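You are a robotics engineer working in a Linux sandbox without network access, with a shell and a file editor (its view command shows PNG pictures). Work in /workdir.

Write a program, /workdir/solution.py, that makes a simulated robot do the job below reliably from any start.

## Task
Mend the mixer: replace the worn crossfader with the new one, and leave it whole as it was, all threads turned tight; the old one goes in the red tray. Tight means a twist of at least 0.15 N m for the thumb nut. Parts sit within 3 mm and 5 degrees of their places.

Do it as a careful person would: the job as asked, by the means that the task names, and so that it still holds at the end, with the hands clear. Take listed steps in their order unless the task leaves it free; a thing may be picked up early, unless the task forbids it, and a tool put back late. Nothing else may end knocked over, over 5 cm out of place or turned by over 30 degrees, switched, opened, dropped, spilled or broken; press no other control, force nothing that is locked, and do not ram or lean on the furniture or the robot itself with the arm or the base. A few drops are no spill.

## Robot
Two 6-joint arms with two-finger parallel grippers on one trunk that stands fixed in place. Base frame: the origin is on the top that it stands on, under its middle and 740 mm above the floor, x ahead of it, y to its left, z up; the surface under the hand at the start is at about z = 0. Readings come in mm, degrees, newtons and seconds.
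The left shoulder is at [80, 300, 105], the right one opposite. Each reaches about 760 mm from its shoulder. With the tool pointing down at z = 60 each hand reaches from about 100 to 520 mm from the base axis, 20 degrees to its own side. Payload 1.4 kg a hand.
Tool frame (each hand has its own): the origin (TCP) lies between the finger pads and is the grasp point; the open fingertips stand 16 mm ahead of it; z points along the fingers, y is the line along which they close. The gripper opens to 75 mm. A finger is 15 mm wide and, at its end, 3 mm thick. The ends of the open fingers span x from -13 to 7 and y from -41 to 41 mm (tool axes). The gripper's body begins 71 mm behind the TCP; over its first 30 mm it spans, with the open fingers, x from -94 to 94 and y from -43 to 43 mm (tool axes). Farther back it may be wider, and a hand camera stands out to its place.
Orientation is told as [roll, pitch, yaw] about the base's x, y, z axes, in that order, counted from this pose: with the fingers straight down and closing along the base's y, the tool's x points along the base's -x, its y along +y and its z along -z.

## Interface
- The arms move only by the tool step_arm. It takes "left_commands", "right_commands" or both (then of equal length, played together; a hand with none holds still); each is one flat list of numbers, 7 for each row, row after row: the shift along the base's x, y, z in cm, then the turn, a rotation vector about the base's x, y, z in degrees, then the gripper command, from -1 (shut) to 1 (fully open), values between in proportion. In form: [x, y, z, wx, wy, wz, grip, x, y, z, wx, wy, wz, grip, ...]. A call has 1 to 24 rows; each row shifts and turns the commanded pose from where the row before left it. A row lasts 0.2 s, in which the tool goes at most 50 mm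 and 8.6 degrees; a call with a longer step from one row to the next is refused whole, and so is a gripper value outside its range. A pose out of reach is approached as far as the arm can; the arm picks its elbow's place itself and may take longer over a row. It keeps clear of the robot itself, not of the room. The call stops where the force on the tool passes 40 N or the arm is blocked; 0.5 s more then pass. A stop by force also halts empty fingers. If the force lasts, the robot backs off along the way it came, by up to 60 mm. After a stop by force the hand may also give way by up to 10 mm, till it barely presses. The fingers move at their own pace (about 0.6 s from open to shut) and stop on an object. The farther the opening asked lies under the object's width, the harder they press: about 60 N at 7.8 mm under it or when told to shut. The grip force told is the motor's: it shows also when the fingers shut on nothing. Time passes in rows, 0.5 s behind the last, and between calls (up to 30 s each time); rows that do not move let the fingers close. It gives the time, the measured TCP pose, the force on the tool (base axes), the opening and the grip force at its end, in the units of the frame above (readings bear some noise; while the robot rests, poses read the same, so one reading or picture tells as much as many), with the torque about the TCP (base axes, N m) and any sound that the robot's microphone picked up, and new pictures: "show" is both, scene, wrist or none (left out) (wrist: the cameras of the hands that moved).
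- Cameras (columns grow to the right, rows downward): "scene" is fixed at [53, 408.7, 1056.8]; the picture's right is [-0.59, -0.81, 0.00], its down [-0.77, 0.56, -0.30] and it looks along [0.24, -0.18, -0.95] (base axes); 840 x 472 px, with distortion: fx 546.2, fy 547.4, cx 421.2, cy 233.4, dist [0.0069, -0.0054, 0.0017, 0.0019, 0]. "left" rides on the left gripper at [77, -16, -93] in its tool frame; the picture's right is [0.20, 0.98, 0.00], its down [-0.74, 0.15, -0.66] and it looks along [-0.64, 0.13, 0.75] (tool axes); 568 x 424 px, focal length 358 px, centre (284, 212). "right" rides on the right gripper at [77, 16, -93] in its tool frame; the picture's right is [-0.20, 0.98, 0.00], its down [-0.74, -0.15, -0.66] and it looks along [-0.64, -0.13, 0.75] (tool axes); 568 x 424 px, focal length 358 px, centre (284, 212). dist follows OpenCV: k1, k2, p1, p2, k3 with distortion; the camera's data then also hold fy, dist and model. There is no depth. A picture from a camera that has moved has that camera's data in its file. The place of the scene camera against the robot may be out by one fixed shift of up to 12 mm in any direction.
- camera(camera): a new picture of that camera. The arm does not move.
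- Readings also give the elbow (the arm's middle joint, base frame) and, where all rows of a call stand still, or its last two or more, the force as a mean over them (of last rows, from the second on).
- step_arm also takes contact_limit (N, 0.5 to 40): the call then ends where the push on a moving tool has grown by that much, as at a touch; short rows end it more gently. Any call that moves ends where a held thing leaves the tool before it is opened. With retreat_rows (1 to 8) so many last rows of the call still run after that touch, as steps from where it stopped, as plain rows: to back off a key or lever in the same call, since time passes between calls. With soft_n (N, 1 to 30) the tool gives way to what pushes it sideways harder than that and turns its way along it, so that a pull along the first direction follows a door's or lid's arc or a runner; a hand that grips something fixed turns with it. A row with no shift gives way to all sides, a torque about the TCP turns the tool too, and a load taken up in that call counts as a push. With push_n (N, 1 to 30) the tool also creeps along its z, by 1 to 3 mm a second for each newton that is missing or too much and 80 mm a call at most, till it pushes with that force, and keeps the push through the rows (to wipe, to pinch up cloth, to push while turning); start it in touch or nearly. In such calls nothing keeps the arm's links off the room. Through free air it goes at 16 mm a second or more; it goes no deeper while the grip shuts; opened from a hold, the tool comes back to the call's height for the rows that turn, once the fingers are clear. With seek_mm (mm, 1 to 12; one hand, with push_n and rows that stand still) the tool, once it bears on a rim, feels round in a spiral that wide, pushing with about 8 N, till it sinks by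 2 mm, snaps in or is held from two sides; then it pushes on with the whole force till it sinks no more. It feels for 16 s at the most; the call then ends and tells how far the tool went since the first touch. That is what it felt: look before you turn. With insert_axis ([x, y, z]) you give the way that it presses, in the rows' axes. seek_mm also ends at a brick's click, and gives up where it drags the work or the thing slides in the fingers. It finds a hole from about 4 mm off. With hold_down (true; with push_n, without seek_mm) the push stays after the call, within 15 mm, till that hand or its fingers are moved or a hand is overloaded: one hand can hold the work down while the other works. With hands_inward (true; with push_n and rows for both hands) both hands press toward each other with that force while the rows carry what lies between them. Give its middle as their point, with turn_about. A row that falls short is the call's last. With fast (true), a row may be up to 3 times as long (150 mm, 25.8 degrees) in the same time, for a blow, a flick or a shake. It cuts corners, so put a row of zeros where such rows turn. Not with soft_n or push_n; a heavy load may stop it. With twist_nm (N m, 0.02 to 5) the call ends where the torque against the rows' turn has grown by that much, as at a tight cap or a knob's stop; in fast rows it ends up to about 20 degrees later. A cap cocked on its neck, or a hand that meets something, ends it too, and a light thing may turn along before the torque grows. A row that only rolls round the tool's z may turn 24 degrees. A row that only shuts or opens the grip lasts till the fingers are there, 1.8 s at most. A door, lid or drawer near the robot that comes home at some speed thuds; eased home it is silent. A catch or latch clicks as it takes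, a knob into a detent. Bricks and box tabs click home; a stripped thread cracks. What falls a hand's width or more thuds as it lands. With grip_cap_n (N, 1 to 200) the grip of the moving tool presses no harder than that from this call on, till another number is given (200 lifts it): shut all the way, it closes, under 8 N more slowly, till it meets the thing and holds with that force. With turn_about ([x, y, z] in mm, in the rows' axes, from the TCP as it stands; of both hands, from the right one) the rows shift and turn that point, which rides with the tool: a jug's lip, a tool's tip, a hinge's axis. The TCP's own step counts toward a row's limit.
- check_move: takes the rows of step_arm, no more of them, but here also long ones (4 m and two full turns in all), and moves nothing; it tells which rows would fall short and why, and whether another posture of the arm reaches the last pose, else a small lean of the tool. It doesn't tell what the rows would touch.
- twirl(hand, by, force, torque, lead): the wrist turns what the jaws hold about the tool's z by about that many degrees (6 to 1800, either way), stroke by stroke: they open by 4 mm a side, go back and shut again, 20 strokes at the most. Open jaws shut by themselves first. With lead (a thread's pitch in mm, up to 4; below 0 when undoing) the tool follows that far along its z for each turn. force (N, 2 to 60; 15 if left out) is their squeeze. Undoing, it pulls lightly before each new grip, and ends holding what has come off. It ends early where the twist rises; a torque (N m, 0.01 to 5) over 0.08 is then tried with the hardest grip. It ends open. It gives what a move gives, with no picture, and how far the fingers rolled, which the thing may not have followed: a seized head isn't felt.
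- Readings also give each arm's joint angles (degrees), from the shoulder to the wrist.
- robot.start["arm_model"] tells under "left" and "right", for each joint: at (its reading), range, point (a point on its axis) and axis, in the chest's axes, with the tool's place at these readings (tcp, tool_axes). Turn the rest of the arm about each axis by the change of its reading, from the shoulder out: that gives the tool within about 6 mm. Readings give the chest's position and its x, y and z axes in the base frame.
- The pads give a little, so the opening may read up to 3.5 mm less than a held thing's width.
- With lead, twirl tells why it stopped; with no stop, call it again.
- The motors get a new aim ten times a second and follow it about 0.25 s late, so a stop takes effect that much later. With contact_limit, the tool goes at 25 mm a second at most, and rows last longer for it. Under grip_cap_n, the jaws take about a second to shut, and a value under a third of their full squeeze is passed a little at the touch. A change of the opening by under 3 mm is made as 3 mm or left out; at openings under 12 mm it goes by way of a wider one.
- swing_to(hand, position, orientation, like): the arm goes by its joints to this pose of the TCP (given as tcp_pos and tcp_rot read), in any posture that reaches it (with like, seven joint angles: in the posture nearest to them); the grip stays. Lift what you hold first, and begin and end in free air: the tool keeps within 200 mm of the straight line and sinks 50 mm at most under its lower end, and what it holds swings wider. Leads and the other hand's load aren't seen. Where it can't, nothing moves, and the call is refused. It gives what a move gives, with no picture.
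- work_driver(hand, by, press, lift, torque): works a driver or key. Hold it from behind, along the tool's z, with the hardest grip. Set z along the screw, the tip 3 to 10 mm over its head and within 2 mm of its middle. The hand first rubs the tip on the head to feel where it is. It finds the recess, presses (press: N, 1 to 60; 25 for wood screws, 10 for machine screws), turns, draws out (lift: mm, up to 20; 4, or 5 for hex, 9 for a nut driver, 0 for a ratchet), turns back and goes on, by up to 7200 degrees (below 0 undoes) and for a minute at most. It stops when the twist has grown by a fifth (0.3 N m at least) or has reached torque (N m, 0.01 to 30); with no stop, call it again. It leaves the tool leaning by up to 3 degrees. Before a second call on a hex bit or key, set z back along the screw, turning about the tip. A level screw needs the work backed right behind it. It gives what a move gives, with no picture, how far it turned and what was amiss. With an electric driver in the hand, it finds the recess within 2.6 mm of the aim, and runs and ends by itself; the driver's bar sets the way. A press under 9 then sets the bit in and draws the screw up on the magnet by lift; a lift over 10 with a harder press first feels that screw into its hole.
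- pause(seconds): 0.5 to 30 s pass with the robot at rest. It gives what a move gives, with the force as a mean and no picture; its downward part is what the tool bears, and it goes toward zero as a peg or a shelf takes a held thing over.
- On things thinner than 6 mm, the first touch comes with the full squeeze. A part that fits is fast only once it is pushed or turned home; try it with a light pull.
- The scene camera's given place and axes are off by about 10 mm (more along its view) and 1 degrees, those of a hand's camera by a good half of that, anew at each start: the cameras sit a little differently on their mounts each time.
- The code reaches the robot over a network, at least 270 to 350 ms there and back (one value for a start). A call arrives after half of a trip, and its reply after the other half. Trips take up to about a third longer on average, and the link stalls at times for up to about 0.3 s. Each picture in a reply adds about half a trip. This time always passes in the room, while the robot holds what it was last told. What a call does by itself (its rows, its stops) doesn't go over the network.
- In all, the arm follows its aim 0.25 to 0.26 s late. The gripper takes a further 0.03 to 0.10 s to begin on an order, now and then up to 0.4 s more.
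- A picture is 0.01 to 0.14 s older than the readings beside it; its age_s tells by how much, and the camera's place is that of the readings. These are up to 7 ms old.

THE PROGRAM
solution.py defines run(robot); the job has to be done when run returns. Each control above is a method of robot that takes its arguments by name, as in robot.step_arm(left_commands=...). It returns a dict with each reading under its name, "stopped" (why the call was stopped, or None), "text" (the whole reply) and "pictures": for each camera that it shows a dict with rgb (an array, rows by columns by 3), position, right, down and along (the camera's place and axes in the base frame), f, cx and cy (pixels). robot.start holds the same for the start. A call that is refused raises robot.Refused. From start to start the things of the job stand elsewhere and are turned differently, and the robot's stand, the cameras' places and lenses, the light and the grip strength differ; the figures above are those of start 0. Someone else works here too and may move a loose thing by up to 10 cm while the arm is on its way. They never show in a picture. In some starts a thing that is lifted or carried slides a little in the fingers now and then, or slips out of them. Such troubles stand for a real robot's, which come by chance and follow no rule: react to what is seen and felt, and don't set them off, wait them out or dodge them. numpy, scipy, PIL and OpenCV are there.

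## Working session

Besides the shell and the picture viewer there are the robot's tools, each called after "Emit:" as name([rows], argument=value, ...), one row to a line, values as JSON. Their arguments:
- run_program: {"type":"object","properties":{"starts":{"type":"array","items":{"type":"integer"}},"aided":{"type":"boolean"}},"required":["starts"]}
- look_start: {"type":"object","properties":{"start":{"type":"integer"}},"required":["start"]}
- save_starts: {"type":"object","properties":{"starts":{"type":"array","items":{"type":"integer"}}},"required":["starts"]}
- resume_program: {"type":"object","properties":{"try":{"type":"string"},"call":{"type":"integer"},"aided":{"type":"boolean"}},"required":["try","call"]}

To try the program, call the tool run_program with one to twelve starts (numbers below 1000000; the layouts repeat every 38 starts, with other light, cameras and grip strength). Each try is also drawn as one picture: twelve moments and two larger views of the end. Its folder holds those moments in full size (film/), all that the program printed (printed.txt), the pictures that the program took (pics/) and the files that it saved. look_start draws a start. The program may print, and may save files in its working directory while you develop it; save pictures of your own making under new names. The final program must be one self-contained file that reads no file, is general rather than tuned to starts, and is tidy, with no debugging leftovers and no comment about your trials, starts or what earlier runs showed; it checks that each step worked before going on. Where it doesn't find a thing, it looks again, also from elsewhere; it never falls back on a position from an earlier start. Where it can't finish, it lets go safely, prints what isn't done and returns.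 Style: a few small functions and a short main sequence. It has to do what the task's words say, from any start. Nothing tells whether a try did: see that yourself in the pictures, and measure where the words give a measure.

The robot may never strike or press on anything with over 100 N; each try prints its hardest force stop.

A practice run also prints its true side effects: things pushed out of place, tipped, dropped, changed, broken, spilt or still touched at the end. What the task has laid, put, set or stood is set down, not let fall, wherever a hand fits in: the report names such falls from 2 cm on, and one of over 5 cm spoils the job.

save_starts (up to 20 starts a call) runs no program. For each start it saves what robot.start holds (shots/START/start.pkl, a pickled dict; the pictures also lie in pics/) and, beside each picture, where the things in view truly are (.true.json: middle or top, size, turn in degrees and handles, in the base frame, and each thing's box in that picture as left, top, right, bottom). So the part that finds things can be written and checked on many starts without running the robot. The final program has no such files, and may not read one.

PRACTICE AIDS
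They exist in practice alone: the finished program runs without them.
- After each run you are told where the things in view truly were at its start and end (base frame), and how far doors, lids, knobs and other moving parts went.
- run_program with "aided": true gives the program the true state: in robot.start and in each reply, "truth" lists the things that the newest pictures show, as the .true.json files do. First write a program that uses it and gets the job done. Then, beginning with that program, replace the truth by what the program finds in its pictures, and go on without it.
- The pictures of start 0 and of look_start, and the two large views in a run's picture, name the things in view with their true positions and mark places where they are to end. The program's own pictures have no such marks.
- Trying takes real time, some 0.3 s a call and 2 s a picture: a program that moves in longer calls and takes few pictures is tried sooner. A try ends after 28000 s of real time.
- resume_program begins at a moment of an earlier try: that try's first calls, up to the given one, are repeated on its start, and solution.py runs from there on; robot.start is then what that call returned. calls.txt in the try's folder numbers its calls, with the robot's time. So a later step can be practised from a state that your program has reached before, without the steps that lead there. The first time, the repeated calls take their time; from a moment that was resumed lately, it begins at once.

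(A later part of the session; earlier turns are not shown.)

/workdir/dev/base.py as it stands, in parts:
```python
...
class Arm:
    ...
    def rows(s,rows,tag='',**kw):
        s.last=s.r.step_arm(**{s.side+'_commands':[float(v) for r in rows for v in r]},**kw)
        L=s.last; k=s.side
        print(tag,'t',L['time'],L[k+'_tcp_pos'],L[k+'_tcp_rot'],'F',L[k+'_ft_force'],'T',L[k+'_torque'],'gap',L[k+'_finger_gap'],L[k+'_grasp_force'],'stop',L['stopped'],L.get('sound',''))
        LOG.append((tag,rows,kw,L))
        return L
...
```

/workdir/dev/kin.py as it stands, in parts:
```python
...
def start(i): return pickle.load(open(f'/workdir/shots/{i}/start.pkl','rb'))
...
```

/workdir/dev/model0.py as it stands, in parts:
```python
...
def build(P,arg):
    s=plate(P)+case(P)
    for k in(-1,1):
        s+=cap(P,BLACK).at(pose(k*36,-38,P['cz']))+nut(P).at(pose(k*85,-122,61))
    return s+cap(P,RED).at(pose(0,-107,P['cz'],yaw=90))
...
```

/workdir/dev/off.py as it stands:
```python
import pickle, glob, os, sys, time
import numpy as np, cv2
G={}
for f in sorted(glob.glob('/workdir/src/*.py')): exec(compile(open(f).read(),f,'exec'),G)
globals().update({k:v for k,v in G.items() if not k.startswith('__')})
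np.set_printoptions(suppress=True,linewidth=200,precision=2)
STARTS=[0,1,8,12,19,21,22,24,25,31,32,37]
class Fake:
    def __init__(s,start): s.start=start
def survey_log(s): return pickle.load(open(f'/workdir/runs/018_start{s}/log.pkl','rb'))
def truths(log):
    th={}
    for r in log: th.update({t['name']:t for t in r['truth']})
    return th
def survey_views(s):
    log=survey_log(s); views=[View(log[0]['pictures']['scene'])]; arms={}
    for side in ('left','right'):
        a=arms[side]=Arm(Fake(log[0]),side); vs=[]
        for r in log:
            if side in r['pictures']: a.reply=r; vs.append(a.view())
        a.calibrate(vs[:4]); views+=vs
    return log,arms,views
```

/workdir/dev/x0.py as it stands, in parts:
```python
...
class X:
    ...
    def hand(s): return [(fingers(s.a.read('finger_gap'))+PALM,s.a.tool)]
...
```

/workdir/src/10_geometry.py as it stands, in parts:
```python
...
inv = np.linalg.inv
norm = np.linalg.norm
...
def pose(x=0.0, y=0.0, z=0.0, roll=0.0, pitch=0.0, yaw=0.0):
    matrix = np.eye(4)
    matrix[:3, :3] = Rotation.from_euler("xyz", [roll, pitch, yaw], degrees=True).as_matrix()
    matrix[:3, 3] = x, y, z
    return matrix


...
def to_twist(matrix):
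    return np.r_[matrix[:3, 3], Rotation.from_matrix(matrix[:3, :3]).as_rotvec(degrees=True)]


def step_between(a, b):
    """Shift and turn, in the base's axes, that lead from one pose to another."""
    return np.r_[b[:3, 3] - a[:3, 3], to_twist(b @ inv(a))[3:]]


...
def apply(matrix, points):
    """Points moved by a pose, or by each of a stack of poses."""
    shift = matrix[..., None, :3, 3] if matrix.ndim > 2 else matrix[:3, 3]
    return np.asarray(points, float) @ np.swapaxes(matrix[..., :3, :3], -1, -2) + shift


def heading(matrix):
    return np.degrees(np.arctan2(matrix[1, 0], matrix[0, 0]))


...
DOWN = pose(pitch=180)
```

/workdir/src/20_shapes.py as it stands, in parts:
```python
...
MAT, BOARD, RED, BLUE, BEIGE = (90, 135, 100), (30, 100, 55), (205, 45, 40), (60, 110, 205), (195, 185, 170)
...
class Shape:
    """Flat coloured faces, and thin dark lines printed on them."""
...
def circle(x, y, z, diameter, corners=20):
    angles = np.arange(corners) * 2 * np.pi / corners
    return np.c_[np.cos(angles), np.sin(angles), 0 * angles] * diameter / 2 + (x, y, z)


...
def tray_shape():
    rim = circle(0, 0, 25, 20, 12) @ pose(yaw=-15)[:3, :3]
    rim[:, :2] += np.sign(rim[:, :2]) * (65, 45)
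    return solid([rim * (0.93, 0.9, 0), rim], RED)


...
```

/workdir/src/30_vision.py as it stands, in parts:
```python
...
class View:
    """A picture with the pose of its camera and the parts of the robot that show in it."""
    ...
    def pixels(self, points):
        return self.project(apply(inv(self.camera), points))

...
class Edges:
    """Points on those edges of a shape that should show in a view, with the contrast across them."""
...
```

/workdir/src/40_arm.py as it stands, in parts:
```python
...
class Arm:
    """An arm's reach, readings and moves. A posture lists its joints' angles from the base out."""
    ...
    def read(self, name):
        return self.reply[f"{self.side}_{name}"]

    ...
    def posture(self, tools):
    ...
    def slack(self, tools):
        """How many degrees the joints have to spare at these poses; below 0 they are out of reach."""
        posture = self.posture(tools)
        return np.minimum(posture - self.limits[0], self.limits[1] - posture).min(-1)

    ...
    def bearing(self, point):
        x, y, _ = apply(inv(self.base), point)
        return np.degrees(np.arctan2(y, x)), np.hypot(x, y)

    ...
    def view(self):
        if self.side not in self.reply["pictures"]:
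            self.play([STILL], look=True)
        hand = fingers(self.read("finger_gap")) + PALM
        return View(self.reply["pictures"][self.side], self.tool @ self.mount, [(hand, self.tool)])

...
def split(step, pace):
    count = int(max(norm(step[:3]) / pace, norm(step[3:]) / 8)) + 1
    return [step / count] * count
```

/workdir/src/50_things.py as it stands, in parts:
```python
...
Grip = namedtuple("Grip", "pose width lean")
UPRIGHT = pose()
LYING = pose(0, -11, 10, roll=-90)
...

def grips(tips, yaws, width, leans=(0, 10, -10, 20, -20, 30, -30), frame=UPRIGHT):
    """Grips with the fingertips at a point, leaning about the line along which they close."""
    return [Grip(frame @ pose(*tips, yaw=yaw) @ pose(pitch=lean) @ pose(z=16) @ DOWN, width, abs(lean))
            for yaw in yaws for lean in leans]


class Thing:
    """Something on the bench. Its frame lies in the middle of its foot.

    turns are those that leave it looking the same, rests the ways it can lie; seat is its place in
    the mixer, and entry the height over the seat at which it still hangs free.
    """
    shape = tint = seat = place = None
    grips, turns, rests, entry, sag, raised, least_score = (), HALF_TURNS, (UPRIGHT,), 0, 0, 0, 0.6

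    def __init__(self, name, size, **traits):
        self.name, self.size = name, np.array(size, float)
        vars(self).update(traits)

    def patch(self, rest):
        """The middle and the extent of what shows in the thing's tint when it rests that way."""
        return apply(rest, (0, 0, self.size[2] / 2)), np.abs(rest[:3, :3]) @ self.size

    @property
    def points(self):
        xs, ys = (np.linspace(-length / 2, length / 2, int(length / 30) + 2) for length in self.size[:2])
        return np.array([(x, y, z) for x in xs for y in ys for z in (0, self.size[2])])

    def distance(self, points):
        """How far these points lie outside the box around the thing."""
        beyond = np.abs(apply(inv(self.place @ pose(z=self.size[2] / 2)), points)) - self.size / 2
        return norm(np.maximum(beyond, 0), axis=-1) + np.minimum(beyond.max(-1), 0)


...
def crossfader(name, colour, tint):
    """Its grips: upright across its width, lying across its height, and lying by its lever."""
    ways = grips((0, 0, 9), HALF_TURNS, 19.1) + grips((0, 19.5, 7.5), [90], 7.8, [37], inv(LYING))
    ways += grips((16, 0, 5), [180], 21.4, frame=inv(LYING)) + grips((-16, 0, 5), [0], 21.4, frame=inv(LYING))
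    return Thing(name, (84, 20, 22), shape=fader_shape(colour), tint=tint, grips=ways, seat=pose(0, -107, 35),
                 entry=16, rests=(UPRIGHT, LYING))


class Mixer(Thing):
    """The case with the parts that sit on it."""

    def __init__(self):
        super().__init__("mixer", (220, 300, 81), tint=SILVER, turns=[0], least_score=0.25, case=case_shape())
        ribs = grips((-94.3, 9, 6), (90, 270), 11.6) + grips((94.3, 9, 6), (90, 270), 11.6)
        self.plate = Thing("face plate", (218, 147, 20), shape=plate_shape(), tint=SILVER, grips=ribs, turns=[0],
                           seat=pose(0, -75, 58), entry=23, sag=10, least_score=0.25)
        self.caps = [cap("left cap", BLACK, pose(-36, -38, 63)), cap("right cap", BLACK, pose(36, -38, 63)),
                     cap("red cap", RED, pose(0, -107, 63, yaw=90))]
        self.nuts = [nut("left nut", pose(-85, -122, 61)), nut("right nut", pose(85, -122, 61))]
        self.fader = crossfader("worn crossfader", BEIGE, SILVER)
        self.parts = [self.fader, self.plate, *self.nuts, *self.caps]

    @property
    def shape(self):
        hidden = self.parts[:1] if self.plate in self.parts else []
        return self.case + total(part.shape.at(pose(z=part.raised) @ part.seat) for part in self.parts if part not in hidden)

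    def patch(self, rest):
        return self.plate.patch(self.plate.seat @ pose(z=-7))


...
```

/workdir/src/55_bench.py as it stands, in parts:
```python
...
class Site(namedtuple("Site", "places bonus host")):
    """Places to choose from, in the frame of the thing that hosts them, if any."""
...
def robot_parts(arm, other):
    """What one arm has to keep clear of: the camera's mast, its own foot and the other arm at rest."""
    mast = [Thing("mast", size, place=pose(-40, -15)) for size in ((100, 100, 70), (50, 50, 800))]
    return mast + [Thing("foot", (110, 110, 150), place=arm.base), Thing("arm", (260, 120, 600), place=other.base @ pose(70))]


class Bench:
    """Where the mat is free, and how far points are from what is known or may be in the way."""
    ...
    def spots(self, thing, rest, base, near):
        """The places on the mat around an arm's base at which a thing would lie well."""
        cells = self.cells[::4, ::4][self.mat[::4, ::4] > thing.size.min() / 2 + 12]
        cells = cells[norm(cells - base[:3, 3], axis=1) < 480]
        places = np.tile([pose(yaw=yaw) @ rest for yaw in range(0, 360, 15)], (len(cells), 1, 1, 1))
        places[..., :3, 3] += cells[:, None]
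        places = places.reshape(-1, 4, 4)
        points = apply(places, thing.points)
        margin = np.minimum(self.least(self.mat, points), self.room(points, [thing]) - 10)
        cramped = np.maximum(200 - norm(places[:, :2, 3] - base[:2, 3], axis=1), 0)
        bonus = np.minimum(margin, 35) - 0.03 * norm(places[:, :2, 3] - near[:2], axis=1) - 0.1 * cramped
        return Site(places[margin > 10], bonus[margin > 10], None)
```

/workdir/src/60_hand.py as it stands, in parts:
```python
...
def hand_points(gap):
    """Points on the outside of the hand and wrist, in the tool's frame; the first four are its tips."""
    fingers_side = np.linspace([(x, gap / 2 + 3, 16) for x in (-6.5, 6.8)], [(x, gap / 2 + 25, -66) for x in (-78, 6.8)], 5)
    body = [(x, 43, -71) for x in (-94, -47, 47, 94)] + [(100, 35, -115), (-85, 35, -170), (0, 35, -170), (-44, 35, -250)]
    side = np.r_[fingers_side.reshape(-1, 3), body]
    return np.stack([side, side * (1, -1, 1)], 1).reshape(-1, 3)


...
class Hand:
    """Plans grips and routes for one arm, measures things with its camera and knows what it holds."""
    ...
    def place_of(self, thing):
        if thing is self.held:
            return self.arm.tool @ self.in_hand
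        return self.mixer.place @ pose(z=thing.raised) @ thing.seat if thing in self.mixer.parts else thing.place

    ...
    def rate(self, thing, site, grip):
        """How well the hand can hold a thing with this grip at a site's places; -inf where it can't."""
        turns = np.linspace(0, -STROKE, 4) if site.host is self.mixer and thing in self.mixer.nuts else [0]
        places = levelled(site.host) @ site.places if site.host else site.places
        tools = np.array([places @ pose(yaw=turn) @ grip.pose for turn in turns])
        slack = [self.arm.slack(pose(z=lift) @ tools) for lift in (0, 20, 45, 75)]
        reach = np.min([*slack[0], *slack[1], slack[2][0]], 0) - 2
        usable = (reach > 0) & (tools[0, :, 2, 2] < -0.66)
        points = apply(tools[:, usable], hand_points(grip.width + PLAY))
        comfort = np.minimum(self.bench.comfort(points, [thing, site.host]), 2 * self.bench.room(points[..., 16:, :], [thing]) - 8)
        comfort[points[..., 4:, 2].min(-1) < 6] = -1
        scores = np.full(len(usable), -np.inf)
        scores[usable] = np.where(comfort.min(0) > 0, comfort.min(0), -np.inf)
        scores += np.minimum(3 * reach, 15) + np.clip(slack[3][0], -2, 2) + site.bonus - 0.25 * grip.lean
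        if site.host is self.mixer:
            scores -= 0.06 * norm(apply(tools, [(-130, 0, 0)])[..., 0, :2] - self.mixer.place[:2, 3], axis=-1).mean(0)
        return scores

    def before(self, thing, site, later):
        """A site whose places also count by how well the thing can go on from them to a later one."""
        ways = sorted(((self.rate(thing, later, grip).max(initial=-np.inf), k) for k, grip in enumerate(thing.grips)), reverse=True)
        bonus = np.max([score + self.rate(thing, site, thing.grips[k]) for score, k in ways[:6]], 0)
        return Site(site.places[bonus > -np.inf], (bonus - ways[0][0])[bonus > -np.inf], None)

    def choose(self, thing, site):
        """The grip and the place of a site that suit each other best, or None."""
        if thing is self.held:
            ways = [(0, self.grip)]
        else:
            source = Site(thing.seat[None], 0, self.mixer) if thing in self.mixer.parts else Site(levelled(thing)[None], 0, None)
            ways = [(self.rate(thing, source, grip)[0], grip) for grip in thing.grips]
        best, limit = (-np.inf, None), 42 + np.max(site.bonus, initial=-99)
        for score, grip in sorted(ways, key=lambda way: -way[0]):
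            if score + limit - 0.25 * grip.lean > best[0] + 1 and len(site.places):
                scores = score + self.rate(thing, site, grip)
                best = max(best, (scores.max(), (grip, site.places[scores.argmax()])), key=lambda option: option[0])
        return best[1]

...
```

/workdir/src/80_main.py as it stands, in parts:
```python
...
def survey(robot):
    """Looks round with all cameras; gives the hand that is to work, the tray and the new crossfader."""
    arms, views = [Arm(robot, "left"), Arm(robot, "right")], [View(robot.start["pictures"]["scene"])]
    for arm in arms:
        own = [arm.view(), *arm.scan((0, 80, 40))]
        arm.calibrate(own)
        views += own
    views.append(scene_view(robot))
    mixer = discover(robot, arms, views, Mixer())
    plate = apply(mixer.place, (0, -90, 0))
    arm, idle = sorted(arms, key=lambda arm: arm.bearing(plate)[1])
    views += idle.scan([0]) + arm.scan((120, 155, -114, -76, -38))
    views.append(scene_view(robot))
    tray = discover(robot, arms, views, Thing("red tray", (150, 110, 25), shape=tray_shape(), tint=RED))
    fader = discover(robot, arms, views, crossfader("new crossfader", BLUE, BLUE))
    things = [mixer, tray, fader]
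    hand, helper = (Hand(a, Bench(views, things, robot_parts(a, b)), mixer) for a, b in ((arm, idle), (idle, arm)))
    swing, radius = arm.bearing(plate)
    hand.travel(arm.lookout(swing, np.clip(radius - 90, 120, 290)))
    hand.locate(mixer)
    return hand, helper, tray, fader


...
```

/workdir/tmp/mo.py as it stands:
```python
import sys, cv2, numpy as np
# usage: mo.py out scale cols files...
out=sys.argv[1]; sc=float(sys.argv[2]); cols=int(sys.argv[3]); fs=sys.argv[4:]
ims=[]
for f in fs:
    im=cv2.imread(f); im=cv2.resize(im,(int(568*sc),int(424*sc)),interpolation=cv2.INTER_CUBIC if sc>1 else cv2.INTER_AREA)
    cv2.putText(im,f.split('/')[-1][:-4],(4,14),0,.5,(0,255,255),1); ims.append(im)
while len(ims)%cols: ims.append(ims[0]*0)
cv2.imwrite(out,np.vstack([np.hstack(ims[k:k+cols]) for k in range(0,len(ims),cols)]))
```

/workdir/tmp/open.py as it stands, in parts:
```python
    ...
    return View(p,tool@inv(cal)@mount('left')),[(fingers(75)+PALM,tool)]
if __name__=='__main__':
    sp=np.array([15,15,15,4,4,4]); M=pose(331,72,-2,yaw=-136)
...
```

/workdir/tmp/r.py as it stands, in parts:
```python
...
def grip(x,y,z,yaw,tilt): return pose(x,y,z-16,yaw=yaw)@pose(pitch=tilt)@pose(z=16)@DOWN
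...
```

```bash
cd /workdir && cat > dev/ed.py <<'E'
def sub(f,a,b):
    f='/workdir/'+f; s=open(f).read(); assert s.count(a)==1,(f,a,s.count(a)); open(f,'w').write(s.replace(a,b))
def between(f,a,b,new):
    f='/workdir/'+f; s=open(f).read(); i=s.index(a); j=s.index(b,i) if b else len(s); open(f,'w').write(s[:i]+new+s[j:])
E
python3 - <<'E'
import sys; sys.path.insert(0,'dev')
from ed import *
between('src/60_hand.py','        ways = sorted(((self.rate(thing, later','    def choose','''        ways = [grip for grip in thing.grips if (site.places[:1] @ grip.pose)[:, 2, 2].sum() < 0 and grip.lean != 30]
        bonus = np.max([self.rate(thing, site, grip) + self.rate(thing, later, grip).max(initial=-np.inf) for grip in ways], 0)
        return Site(site.places[bonus > -np.inf], bonus[bonus > -np.inf], None)

''')
sub('src/60_hand.py','np.minimum(3 * reach, 15) + np.clip(slack[3][0], -2, 2)','np.interp(reach, (0, 5, 25), (0, 15, 18)) + np.clip(slack[3][0], -3, 3)')
sub('src/60_hand.py','42 + np.max','46 + np.max')
sub('src/55_bench.py','(110, 110, 150)','(100, 100, 135)')
sub('src/55_bench.py','''        cramped = np.maximum(200 - norm(places[:, :2, 3] - base[:2, 3], axis=1), 0)
        bonus = np.minimum(margin, 35) - 0.03 * norm(places[:, :2, 3] - near[:2], axis=1) - 0.1 * cramped
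''','''        handy = np.interp(norm(places[:, :2, 3] - base[:2, 3], axis=1), (100, 200, 380, 480), (0, 10, 10, 2))
        bonus = np.minimum(margin, 35) + handy - 0.03 * norm(places[:, :2, 3] - near[:2], axis=1)
''')
E
(python3 tmp/p1.py 0 1 8 12 19 21 > tmp/pa.txt 2>&1 & python3 tmp/p1.py 22 24 25 31 32 37 > tmp/pb.txt 2>&1; wait); cat tmp/pa.txt tmp/pb.txt | grep  "==\|up \|NONE\|way\|fit new\|plate\|Err" | grep -v "fit face"
```

```text
== 0 left
   up left new w 21.4 lean 0 | r186 s-6 roll34 sl37 -> r189 s-87 roll-35 sl37 [72. 92.] 0.1s
   up left new w 7.8 lean 37 | r184 s-77 roll-74 sl21 -> r206 s-74 roll-81 sl31 [120. 100.] 0.3s
   park face plate w 11.6 lean 0 | r321 s-52 roll15 sl19 -> r299 s-77 roll80 sl36 [160. -80.] 0.1s
   fit new w 19.1 lean 0 | r209 s-73 roll26 sl36 -> r326 s-34 roll-49 sl24 [332. 119.] 0.1s
== 1 left
   up left new w 21.4 lean 10 | r325 s-78 roll-6 sl19 -> r234 s44 roll46 sl32 [243. 471.] 0.1s
   up left new w 7.8 lean 37 | r217 s37 roll110 sl8 -> r204 s30 roll83 sl31 [240. 400.] 0.2s
   park face plate w 11.6 lean 0 | r281 s-21 roll25 sl22 -> r399 s43 roll-29 sl22 [440. 540.] 0.1s
   fit new w 19.1 lean 0 | r206 s29 roll-26 sl36 -> r210 s-38 roll-68 sl27 [225. 170.] 0.1s
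== 8 right
   there is no way to stand the new up
   park face plate w 11.6 lean 10 | r204 s8 roll-39 sl28 -> r385 s83 roll-21 sl38 [200. 100.] 0.1s
   fit new NONE 2
== 12 left
   up left new w 21.4 lean 0 | r381 s-50 roll25 sl25 -> r245 s-86 roll-10 sl36 [69. 37.] 0.1s
   up left new w 7.8 lean 37 | r257 s-79 roll-61 sl33 -> r226 s-76 roll-80 sl34 [120.  80.] 0.2s
   park face plate w 11.6 lean 0 | r198 s-31 roll7 sl23 -> r375 s31 roll56 sl28 [420. 580.] 0.1s
   fit new w 19.1 lean 0 | r228 s-75 roll26 sl36 -> r198 s-1 roll-43 sl27 [258. 298.] 0.1s
== 19 left
   up right new w 7.8 lean 37 | r181 s91 roll-76 sl20 -> r454 s105 roll-63 sl46 [-60. 140.] 0.3s
   park face plate w 11.6 lean 0 | r216 s-65 roll19 sl23 -> r274 s-148 roll98 sl16 [-260.  120.] 0.1s
   fit new w 19.1 lean 0 | r200 s-127 roll-18 sl36 -> r239 s-39 roll-35 sl28 [245. 149.] 0.0s
== 21 left
   up left new w 21.4 lean 0 | r315 s-68 roll-75 sl35 -> r287 s-83 roll-7 sl34 [89. -3.] 0.1s
   up left new w 7.8 lean 37 | r300 s-77 roll-63 sl30 -> r226 s-76 roll-80 sl34 [120.  80.] 0.2s
   park face plate w 11.6 lean 0 | r259 s11 roll42 sl23 -> r377 s42 roll-3 sl25 [400. 480.] 0.1s
   fit new w 19.1 lean 10 | r230 s-75 roll23 sl28 -> r165 s1 roll-36 sl22 [224. 300.] 0.0s
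== 22 right
   up right new w 21.4 lean 20 | r185 s72 roll58 sl30 -> r355 s64 roll-11 sl55 [231.  37.] 0.1s
   up right new w 7.8 lean 37 | r372 s69 roll-72 sl29 -> r336 s62 roll17 sl34 [220.   0.] 0.2s
   park face plate w 11.6 lean 0 | r317 s39 roll1 sl19 -> r350 s154 roll72 sl26 [-160. -160.] 0.1s
   fit new w 19.1 lean 10 | r341 s62 roll-62 sl27 -> r368 s24 roll-92 sl26 [ 397. -153.] 0.1s
== 24 right
   up right new w 7.8 lean 37 | r433 s-19 roll89 sl29 -> r301 s-31 roll14 sl27 [ 320. -460.] 0.1s
   park face plate w 11.6 lean 0 | r261 s27 roll-22 sl22 -> r381 s-33 roll-72 sl28 [ 440. -580.] 0.1s
   fit new w 19.1 lean 0 | r305 s-32 roll-69 sl34 -> r283 s6 roll38 sl26 [ 342. -272.] 0.1s
== 25 right
   up right new w 21.4 lean 10 | r189 s59 roll-76 sl33 -> r310 s84 roll19 sl22 [90. 26.] 0.1s
   up right new w 7.8 lean 37 | r312 s78 roll81 sl37 -> r312 s72 roll12 sl29 [160.   0.] 0.3s
   park face plate w 11.6 lean 0 | r315 s36 roll-5 sl19 -> r299 s155 roll-22 sl15 [-220.  -80.] 0.1s
   fit new w 19.1 lean 0 | r316 s72 roll94 sl24 -> r376 s23 roll-103 sl15 [ 408. -155.] 0.1s
== 31 left
   there is no way to stand the new up
   park face plate w 11.6 lean 0 | r220 s-64 roll28 sl23 -> r364 s-148 roll-67 sl30 [-160.  140.] 0.1s
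   fit new NONE 2
== 32 left
   up left new w 21.4 lean 0 | r393 s-81 roll-16 sl23 -> r225 s-117 roll53 sl37 [-60.  89.] 0.1s
   up left new w 7.8 lean 37 | r209 s-125 roll111 sl7 -> r211 s-130 roll88 sl30 [-80. 140.] 0.2s
   park face plate w 11.6 lean 0 | r299 s-14 roll71 sl22 -> r280 s-144 roll-61 sl36 [-260.  120.] 0.0s
   fit new w 19.1 lean 0 | r213 s-131 roll-22 sl36 -> r200 s-7 roll-3 sl27 [259. 275.] 0.0s
== 37 right
   up right new w 7.8 lean 37 | r144 s128 roll-11 sl15 -> r201 s80 roll67 sl26 [ 100. -100.] 0.2s
   park face plate w 11.6 lean 10 | r363 s34 roll-4 sl28 -> r428 s158 roll36 sl17 [-260.  -80.] 0.1s
   fit new w 19.1 lean 0 | r204 s79 roll-34 sl36 -> r422 s22 roll-100 sl18 [ 452. -143.] 0.0s
```

```bash
cd /workdir && cat > tmp/p2.py <<'E'
import sys; sys.path.insert(0,'/workdir/dev')
from off import *
for s in list(map(int,sys.argv[1:])):
    log,arms,views=survey_views(s); th=truths(log)
    mixer,tray,fader=things=[Mixer(),Thing('tray',(150,110,25),shape=tray_shape(),tint=RED),crossfader('new',BLUE,BLUE)]
    for t,n in zip(things,('scratch mixer','red tray','new crossfader')): t.place=pose(*th[n]['centre'][:2],yaw=th[n]['yaw']); print(n,th[n]['centre'],th[n]['yaw'])
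    fader.place=fader.place@pose(yaw=180)@pose(0,-8)@LYING
    print('in M',to_twist(inv(mixer.place)@fader.place@inv(LYING)))
    L=list(arms.values())
    for a,b in (L,L[::-1]):
        h=Hand(a,Bench(views,things,robot_parts(a,b)),mixer); print(a.side,a.bearing(fader.place[:3,3]))
        for g in fader.grips:
            T=fader.place@g.pose
            if T[2,2]>-.6: continue
            P=apply(T,hand_points(g.width+PLAY))
            print('  ',g.width,g.lean,'z',T[:2,2],'slack',[round(float(a.slack(pose(z=l)@T))) for l in (0,20,45)],'roll',a.posture(T)[5].round(),{t.name:round(t.distance(P).min()) for t in h.bench.things+h.bench.fixtures if t is not fader and t.distance(P).min()<15},P[4:,2].min().round())
E
python3 tmp/p2.py 8 31; python3 tmp/mo.py tmp/o.png 1 2 shots/8/pics/000_scene.png shots/31/pics/000_scene.png || ls shots/8 shots/8/pics
```

```text
scratch mixer [378.0, -279.0, 38.0] -40.0
red tray [161.0, -120.0, 13.0] -20.0
new crossfader [625.0, -299.0, 10.0] 101.0
in M [197.03 137.23   0.     0.     0.   -39.  ]
left (np.float64(-47.809301224296355), np.float64(813.3544116235163))
   7.8 37 z [-0.59 -0.11] slack [-20, -21, -23] roll -43.0 {} 9.0
   21.4 0 z [-0.  0.] slack [-29, -29, -29] roll -147.0 {'mixer': 11} 26.0
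   21.4 10 z [ 0.03 -0.17] slack [-28, -28, -28] roll -146.0 {'mixer': 1} 21.0
   21.4 10 z [-0.03  0.17] slack [-31, -31, -31] roll -149.0 {} 24.0
   21.4 20 z [ 0.07 -0.34] slack [-28, -28, -28] roll -146.0 {'mixer': 6} 16.0
   21.4 20 z [-0.07  0.34] slack [-33, -33, -33] roll -151.0 {} 22.0
   21.4 30 z [ 0.1  -0.49] slack [-29, -29, -29] roll -147.0 {'mixer': 7} 11.0
   21.4 30 z [-0.1   0.49] slack [-36, -36, -36] roll -154.0 {} 19.0
   21.4 0 z [ 0. -0.] slack [-10, -10, -10] roll 31.0 {} 26.0
   21.4 10 z [-0.03  0.17] slack [-10, -10, -10] roll 29.0 {} 21.0
   21.4 10 z [ 0.03 -0.17] slack [-10, -10, -10] roll 32.0 {'mixer': 3} 24.0
   21.4 20 z [-0.07  0.34] slack [-14, -15, -17] roll 27.0 {} 16.0
   21.4 20 z [ 0.07 -0.34] slack [-10, -10, -10] roll 32.0 {'mixer': 10} 22.0
   21.4 30 z [-0.1   0.49] slack [-22, -23, -24] roll 25.0 {} 11.0
   21.4 30 z [ 0.1  -0.49] slack [-10, -10, -10] roll 31.0 {'mixer': 10} 19.0
right (np.float64(-0.2753716560012523), np.float64(546.2553924794256))
   7.8 37 z [-0.59 -0.11] slack [-31, -33, -35] roll -7.0 {} 9.0
   21.4 0 z [-0.  0.] slack [-10, -10, -10] roll -98.0 {'mixer': 11} 26.0
   21.4 10 z [ 0.03 -0.17] slack [-10, -10, -10] roll -95.0 {'mixer': 1} 21.0
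   21.4 10 z [-0.03  0.17] slack [-10, -10, -11] roll -102.0 {} 24.0
   21.4 20 z [ 0.07 -0.34] slack [-10, -10, -10] roll -92.0 {'mixer': 6} 16.0
   21.4 20 z [-0.07  0.34] slack [-10, -12, -14] roll -106.0 {} 22.0
   21.4 30 z [ 0.1  -0.49] slack [-10, -10, -10] roll -89.0 {'mixer': 7} 11.0
   21.4 30 z [-0.1   0.49] slack [-13, -15, -18] roll -110.0 {} 19.0
   21.4 0 z [ 0. -0.] slack [-10, -10, -10] roll 76.0 {} 26.0
   21.4 10 z [-0.03  0.17] slack [-10, -10, -10] roll 73.0 {} 21.0
   21.4 10 z [ 0.03 -0.17] slack [-10, -10, -10] roll 79.0 {'mixer': 3} 24.0
   21.4 20 z [-0.07  0.34] slack [-10, -10, -12] roll 69.0 {} 16.0
   21.4 20 z [ 0.07 -0.34] slack [-10, -10, -10] roll 82.0 {'mixer': 10} 22.0
   21.4 30 z [-0.1   0.49] slack [-11, -13, -15] roll 65.0 {} 11.0
   21.4 30 z [ 0.1  -0.49] slack [-10, -10, -10] roll 85.0 {'mixer': 10} 19.0
scratch mixer [240.0, 23.0, 38.0] 172.0
red tray [482.0, 111.0, 13.0] -162.0
new crossfader [25.0, -137.0, 10.0] 107.0
in M [197.89 191.75   0.     0.     0.   115.  ]
left (np.float64(-96.85083718269344), np.float64(445.7376020194579))
   7.8 37 z [-0.58 -0.18] slack [27, 27, 27] roll -91.0 {'mixer': -20} 9.0
   21.4 0 z [-0.  0.] slack [-38, -38, -38] roll 156.0 {'arm': -18} 26.0
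   21.4 10 z [ 0.05 -0.17] slack [-36, -36, -36] roll 154.0 {'mast': 14, 'arm': -1} 21.0
   21.4 10 z [-0.05  0.17] slack [-40, -40, -40] roll 158.0 {'arm': -24} 24.0
   21.4 20 z [ 0.1  -0.33] slack [-36, -36, -36] roll 154.0 {'mast': -12} 16.0
   21.4 20 z [-0.1   0.33] slack [-42, -42, -42] roll 160.0 {'arm': -37} 22.0
   21.4 30 z [ 0.15 -0.48] slack [-36, -36, -36] roll 154.0 {'mast': -5} 11.0
   21.4 30 z [-0.15  0.48] slack [-45, -45, -45] roll 163.0 {'arm': -50} 19.0
   21.4 0 z [ 0. -0.] slack [16, 12, 6] roll -21.0 {'mast': -1, 'arm': 14} 26.0
   21.4 10 z [-0.05  0.17] slack [-4, -12, -19] roll -20.0 {'arm': -5} 21.0
   21.4 10 z [ 0.05 -0.17] slack [33, 29, 23] roll -22.0 {'mast': -9} 24.0
   21.4 20 z [-0.1   0.33] slack [-21, -23, -25] roll -18.0 {'arm': -21} 16.0
   21.4 20 z [ 0.1  -0.33] slack [48, 44, 38] roll -23.0 {'mast': -4} 22.0
   21.4 30 z [-0.15  0.48] slack [-27, -29, -32] roll -16.0 {'arm': -37} 11.0
   21.4 30 z [ 0.15 -0.48] slack [63, 58, 53] roll -23.0 {'mast': 0} 19.0
right (np.float64(108.66003289691135), np.float64(166.18042901129544))
   7.8 37 z [-0.58 -0.18] slack [26, 21, 14] roll 38.0 {'mixer': -20} 9.0
   21.4 0 z [-0.  0.] slack [35, 30, 24] roll -2.0 {'foot': 1} 26.0
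   21.4 10 z [ 0.05 -0.17] slack [30, 25, 19] roll -2.0 {'mast': 14, 'foot': 11} 21.0
   21.4 10 z [-0.05  0.17] slack [28, 32, 29] roll -2.0 {'foot': -14} 24.0
   21.4 20 z [ 0.1  -0.33] slack [24, 19, 13] roll -1.0 {'mast': -12} 16.0
   21.4 20 z [-0.1   0.33] slack [21, 25, 31] roll -3.0 {'foot': -19} 22.0
   21.4 30 z [ 0.15 -0.48] slack [18, 13, 8] roll -1.0 {'mast': -5} 11.0
   21.4 30 z [-0.15  0.48] slack [14, 19, 25] roll -3.0 {'foot': -23} 19.0
   21.4 0 z [ 0. -0.] slack [-59, -59, -59] roll 177.0 {'mast': -1} 26.0
   21.4 10 z [-0.05  0.17] slack [-59, -59, -59] roll 177.0 {'foot': 13} 21.0
   21.4 10 z [ 0.05 -0.17] slack [-60, -60, -60] roll 178.0 {'mast': -9} 24.0
   21.4 20 z [-0.1   0.33] slack [-58, -58, -58] roll 176.0 {'foot': 4} 16.0
   21.4 20 z [ 0.1  -0.33] slack [-60, -60, -60] roll 178.0 {'mast': -4} 22.0
   21.4 30 z [-0.15  0.48] slack [-56, -56, -56] roll 174.0 {'foot': -11} 11.0
   21.4 30 z [ 0.15 -0.48] slack [-61, -61, -61] roll 179.0 {'mast': 0} 19.0
```

View /workdir/tmp/o.png

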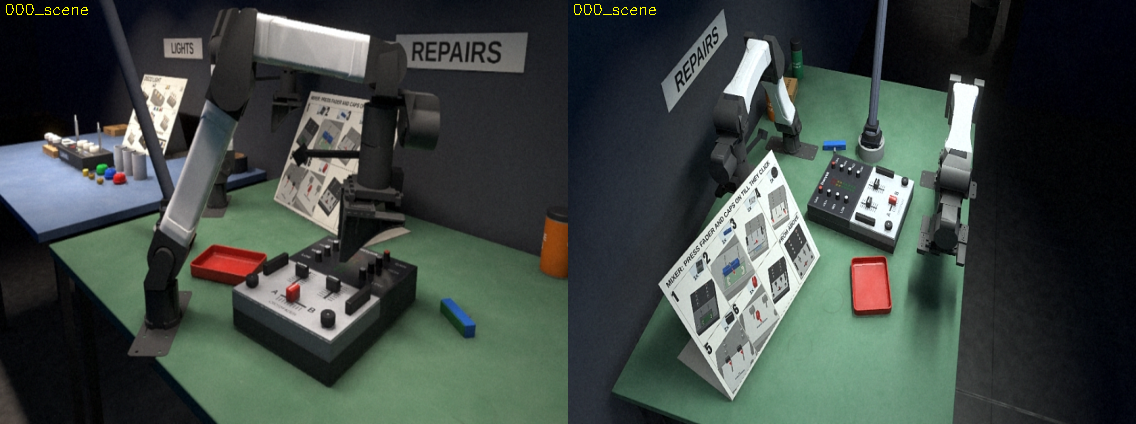

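```bash
cd /workdir && python3 - <<'E'
import sys; sys.path.insert(0,'dev')
from ed import *
sub('src/55_bench.py','(100, 100, 135)','(80, 80, 135)')
between('src/50_things.py','def grips(','class Thing','''def grips(tips, yaws, width, leans=(0, 10, -10, 20, -20, 30, -30), frame=UPRIGHT, cants=(0,)):
    """Grips with the fingertips at a point, leaning about the line along which they close or canted across it."""
    return [Grip(frame @ pose(*tips, yaw=yaw) @ pose(roll=cant, pitch=lean) @ pose(z=16) @ DOWN, width, abs(lean) + 3 * abs(cant))
            for yaw in yaws for lean in leans for cant in cants]


''')
sub('src/50_things.py','''    ways += grips((16, 0, 5), [180], 21.4, frame=inv(LYING)) + grips((-16, 0, 5), [0], 21.4, frame=inv(LYING))
''','''    for x, yaw in ((17, 0), (-17, 180)):
        ways += grips((x, 0, 5), [yaw], 21.4, frame=inv(LYING)) + grips((x, 0, 10), [yaw], 21.4, (0, 15, -15), inv(LYING), (18, -18))
''')
sub('src/60_hand.py','grip.lean != 30]','grip.lean < 40]')
E
cat > dev/rec.py <<'E'


# ---- practice recorder (not part of the final program)
import pickle as _pickle, json as _json, os as _os, time as _time, traceback as _tb
np.set_printoptions(suppress=True, linewidth=200, precision=1)
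_LOG = open('log.txt', 'w'); _S = dict(call=0, pic=0, truth={}, views=[], t=0)
def L(*a):
    print(f"[{_S['call']}|{_S['t']:.0f}]", *a, file=_LOG); _LOG.flush()
class _Proxy:
    def __init__(s, r): s._r = r; s.start = r.start; s.Refused = r.Refused
    def __getattr__(s, n):
        f = getattr(s._r, n)
        def g(**k):
            _S['call'] += 1
            try: r = f(**k)
            except s._r.Refused as e: L('REFUSED', n, e); raise
            _S['t'] = r.get('time', _S['t'])
            for t in r.get('truth') or []: _S['truth'][t['name'] + str(t.get('id', ''))] = t
            _S['now'] = r.get('truth') or _S.get('now')
            if n == 'step_arm':
                side = 'left' if 'left_commands' in k else 'right'; rows = np.reshape(k[side + '_commands'], (-1, 7))
                o = {a: b for a, b in k.items() if 'commands' not in a and a != 'show'}
                L('   .', side[0], len(rows), 'd', rows[:, :3].sum(0) * 10, rows[:, 3:6].sum(0), '->', np.array(r[side + '_tcp_pos']), np.array(r[side + '_tcp_rot']),
                  'gap', r[side + '_finger_gap'], 'F', np.array(r[side + '_ft_force']), 'Tz', r[side + '_torque'][2], o or '', 'PIC' if r['pictures'] else '', ('HEARD ' + str(r['heard'])) if r.get('heard') else '', ('STOP ' + str(r['stopped'])) if r['stopped'] else '')
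            return r
        return g
def _wrap(cls, name, fmt):
    f = getattr(cls, name)
    def g(s, *a, **k):
        r = f(s, *a, **k)
        try: L(name, fmt(s, r, *a, **k))
        except Exception as e: L(name, 'logfail', repr(e))
        return r
    setattr(cls, name, g)
_fit0 = fit
def fit(view, shape, guess, spread, others=(), search=0, spacing=5):
    r = _fit0(view, shape, guess, spread, others, search, spacing); _S['fit'] = (view, shape, guess, r, others, spread, search); return r
_merit0 = merit
def merit(*a):
    r = _S['merit'] = _merit0(*a); return r
def _snap(tag):
    view, shape, guess, (place, q), others, spread, search = _S['fit']
    _os.makedirs('fits', exist_ok=True)
    _pickle.dump(dict(rgb=cv2.imencode('.png', view.rgb.astype(np.uint8))[1], lens=view.lens, centre=view.centre, camera=view.camera, shape=(shape.faces, shape.lines), guess=guess, place=place, q=q, spread=spread, search=search,
                      others=[((o.faces, o.lines), p) for o, p in others], truth=_S.get('now')), open(f"fits/{_S['call']:04d}_{tag}.pkl", 'wb'))
    return f"q={q:.2f} moved {step_between(guess, place)}"
_wrap(Hand, 'track', lambda s, r, thing, *a, **k: f"{thing.name} {r} {_snap('track')} merit={_S['merit']:.2f} miss {step_between(s.arm.tool, s.place_of(thing))[:3]}")
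_wrap(Hand, 'inspect', lambda s, r: f"{s.held.name} {_snap('inspect')}")
_wrap(Hand, 'locate', lambda s, r, thing, *a, **k: f"{thing.name} at {thing.place[:3, 3]} up {thing.place[2, :3]} hd {heading(thing.place):.0f} truth {[(t['centre'], t['yaw']) for t in _S.get('now') or [] if norm(np.array(t['centre'][:2]) - thing.place[:2, 3]) < 40]}")
_wrap(Hand, 'plan', lambda s, r, thing, site: f"{thing.name} w{r[0].width} lean{r[0].lean} to {(site.frame @ r[1])[:3, 3]} roll {s.arm.posture(s.place_of(thing) @ r[0].pose)[5]:.0f}->{s.arm.posture(site.frame @ r[1] @ r[0].pose)[5]:.0f}")
def _parts(mixer, tray, fader): return [mixer, tray, fader, mixer.fader, mixer.plate, *mixer.nuts, *mixer.caps]
def _dump(hand, helper, tray, fader, k):
    al = _parts(hand.mixer, tray, fader)
    _pickle.dump(dict(step=k, call=_S['call'], side=hand.arm.side, hands=[dict(mount=h.arm.mount, opening=h.arm.opening, mat=h.bench.mat.astype(np.float16), open=h.bench.open.astype(np.float16)) for h in (hand, helper)],
                      places=[t.place for t in al], raised=[t.raised for t in al], loose=[al.index(t) for t in hand.bench.things], parts=[al.index(t) for t in hand.mixer.parts]), open(f'ck{k:02d}.pkl', 'wb'))
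def _load(robot, c):
    d = _pickle.load(open(f"/workdir/runs/{c['try']}/ck{c['step']:02d}.pkl", 'rb')); _S['call'] = d['call']
    now = robot.start; robot.start = _pickle.load(open('/workdir/shots/0/start.pkl', 'rb'))
    arms = [Arm(robot, s) for s in (d['side'], 'left' if d['side'] == 'right' else 'right')]
    mixer, tray, fader = Mixer(), red_tray(), crossfader("new crossfader", BLUE, BLUE); al = _parts(mixer, tray, fader)
    for t, p, r in zip(al, d['places'], d['raised']): t.place, t.raised = p, r
    things = [al[i] for i in d['loose']]; mixer.parts = [al[i] for i in d['parts']]; hands = []
    for a, b, h in zip(arms, arms[::-1], d['hands']):
        a.reply, a.mount, a.opening = now, h['mount'], h['opening']
        bench = Bench([], things, robot_parts(a, b)); bench.mat, bench.open = h['mat'].astype(np.float32), h['open'].astype(np.float32)
        hands.append(Hand(a, bench, mixer))
    return hands[0], hands[1], tray, fader
_survey0, _steps0, _attempt0, _run0 = survey, steps_of_job, attempt, run
def _cfg(): return _json.load(open('/workdir/tmp/cfg.json'))
def survey(robot):
    _S['first'] = 0; _S['last'] = _cfg().get('last', 99)
    if robot.start['time'] > 0:
        c = min(_cfg()['resume'], key=lambda c: norm(np.array(c['tcp']) - robot.start[c['side'] + '_tcp_pos']))
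        _S['first'] = c['step']; r = _load(robot, c)
    else: r = _survey0(robot)
    _S['state'] = r; L('SURVEY', r[0].arm.side, [(t.name, t.place[:2, 3], round(heading(t.place))) for t in r[0].bench.things])
    return r
def steps_of_job(*a):
    for k, st in enumerate(_steps0(*a)):
        if _S['first'] <= k <= _S['last']:
            _dump(*_S['state'], k); arm = _S['state'][0].arm
            L('STEP', k, st[0].__name__, st[1].name, _json.dumps(dict(side=arm.side, tcp=list(arm.read('tcp_pos'))))); yield st
_print0 = print
def print(*a, **k):
    _print0(*a, **k)
    if 'file' not in k: L('PRINT', *a)
def run(robot):
    try: _run0(_Proxy(robot))
    except Exception:
        L('CRASH', _tb.format_exc()); _print0(_tb.format_exc()[-700:])
    L('END cpu', round(_time.process_time()))
E
cat > dev/ck.py <<'E'
"""ck.py [last=N] TRY:STEP ... : sets up resumes; prints call numbers"""
import sys,json,re
cfg=dict(resume=[])
for a in sys.argv[1:]:
    if a.startswith('last='): cfg['last']=int(a[5:]); continue
    t,k=a.split(':')
    l=next(l for l in open(f'/workdir/runs/{t}/log.txt') if f'] STEP {k} ' in l)
    cfg['resume'].append({'try':t,'step':int(k),**json.loads(l[l.index('{'):])}); print(t,'call',l[1:l.index('|')],l[:l.index('{')])
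json.dump(cfg,open('/workdir/tmp/cfg.json','w'))
E
cat > dev/show.py <<'E'
"""show.py TRY scale cols calls... : overlays of recorded fits -> tmp/o.png"""
import sys; sys.path.insert(0,'/workdir/dev')
from off import *
def load(f):
    d=pickle.load(open(f,'rb')); rgb=cv2.imdecode(d['rgb'],1)
    d['view']=View(dict(rgb=rgb,f=d['lens'][0],fy=d['lens'][1],cx=d['centre'][0]+.5,cy=d['centre'][1]+.5),d['camera'])
    d['shape']=Shape(*d['shape']); d['others']=[(Shape(*o),p) for o,p in d['others']]; return d
def draw(d,sc,places=None):
    v=d['view']; im=cv2.resize(np.clip(255*(v.rgb/255)**.75,0,255).astype(np.uint8),None,fx=sc,fy=sc,interpolation=cv2.INTER_CUBIC if sc>1 else cv2.INTER_AREA)
    for p,c in places or ((d['guess'],(0,120,255)),(d['place'],(255,255,0))):
        e=Edges(v,d['shape'],p,d['others'],4)
        for u in v.pixels(apply(p,e.points)): cv2.circle(im,tuple(((u+.5)*sc-.5).round().astype(int).tolist()),0 if sc<1.5 else 1,c,-1)
    return im
if __name__=='__main__':
    t,sc,cols=sys.argv[1],float(sys.argv[2]),int(sys.argv[3]); ims=[]
    for c in sys.argv[4:]:
        tt,c=c.split(':') if ':' in c else (t,c)
        n,_,tag=c.partition('_')
        for f in sorted(glob.glob(f'/workdir/runs/{tt}/fits/{int(n):04d}_{tag}*.pkl')):
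            d=load(f); im=draw(d,sc); cv2.putText(im,f"{os.path.basename(f)[:-4]} q{d['q']:.2f}",(4,14),0,.5,(255,0,255),1); ims.append(im)
    ims+=[ims[0]*0]*(-len(ims)%cols)
    cv2.imwrite('/workdir/tmp/o.png',np.vstack([np.hstack(ims[i:i+cols]) for i in range(0,len(ims),cols)])[...,::-1])
E
python3 - <<'E'
import sys; sys.path.insert(0,'/workdir/dev')
from ed import *
sub('src/80_main.py','Thing("red tray", (150, 110, 25), shape=tray_shape(), tint=RED)','red_tray()')
sub('src/50_things.py','class Mixer(Thing):','''def red_tray():
    return Thing("red tray", (150, 110, 25), shape=tray_shape(), tint=RED)


class Mixer(Thing):''')
E
python3 tmp/p1.py 8 31 | grep  "==\|up \|NONE\|way\|fit new\|Err"; python3 dev/ck.py last=1; sh build.sh rec; python3 -c "import solution"
```

```text
== 8 right
   there is no way to stand the new up
   fit new NONE 2
== 31 left
   up left new w 21.4 lean 69 | r452 s-94 roll-15 sl45 -> r242 s-147 roll-15 sl36 [-150.  186.] 0.1s
   up left new w 7.8 lean 37 | r221 s-142 roll-73 sl32 -> r211 s-130 roll88 sl30 [-80. 140.] 0.2s
   fit new w 19.1 lean 10 | r210 s-132 roll-25 sl39 -> r257 s-42 roll-31 sl35 [255. 129.] 0.1s
```

```bash
cd /workdir && python3 tmp/p2.py 8 | sed -n '/^right/,$p' | awk '$2>40'
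```

```text
   21.4 54 z [0.3  0.06] slack [19, 13, -1] roll 72.0 {'mixer': -2} 21.0
   21.4 54 z [-0.3  -0.06] slack [-19, -21, -23] roll 75.0 {} 21.0
   21.4 69 z [0.26 0.3 ] slack [-10, -10, -10] roll 71.0 {} 14.0
   21.4 69 z [-0.35  0.18] slack [-22, -24, -26] roll 67.0 {} 14.0
   21.4 69 z [ 0.35 -0.18] slack [31, 27, 20] roll 72.0 {'mixer': -8} 19.0
   21.4 69 z [-0.26 -0.3 ] slack [-18, -20, -22] roll 83.0 {} 19.0
   21.4 54 z [-0.3  -0.06] slack [-20, -22, -24] roll -94.0 {} 21.0
   21.4 54 z [0.3  0.06] slack [23, 23, 23] roll -95.0 {'mixer': -8} 21.0
   21.4 69 z [-0.26 -0.3 ] slack [-19, -21, -23] roll -86.0 {} 14.0
   21.4 69 z [ 0.35 -0.18] slack [23, 23, 23] roll -95.0 {'mixer': -15} 14.0
   21.4 69 z [-0.35  0.18] slack [-23, -25, -27] roll -103.0 {} 19.0
   21.4 69 z [0.26 0.3 ] slack [22, 22, 18] roll -96.0 {'mixer': 3} 19.0
```

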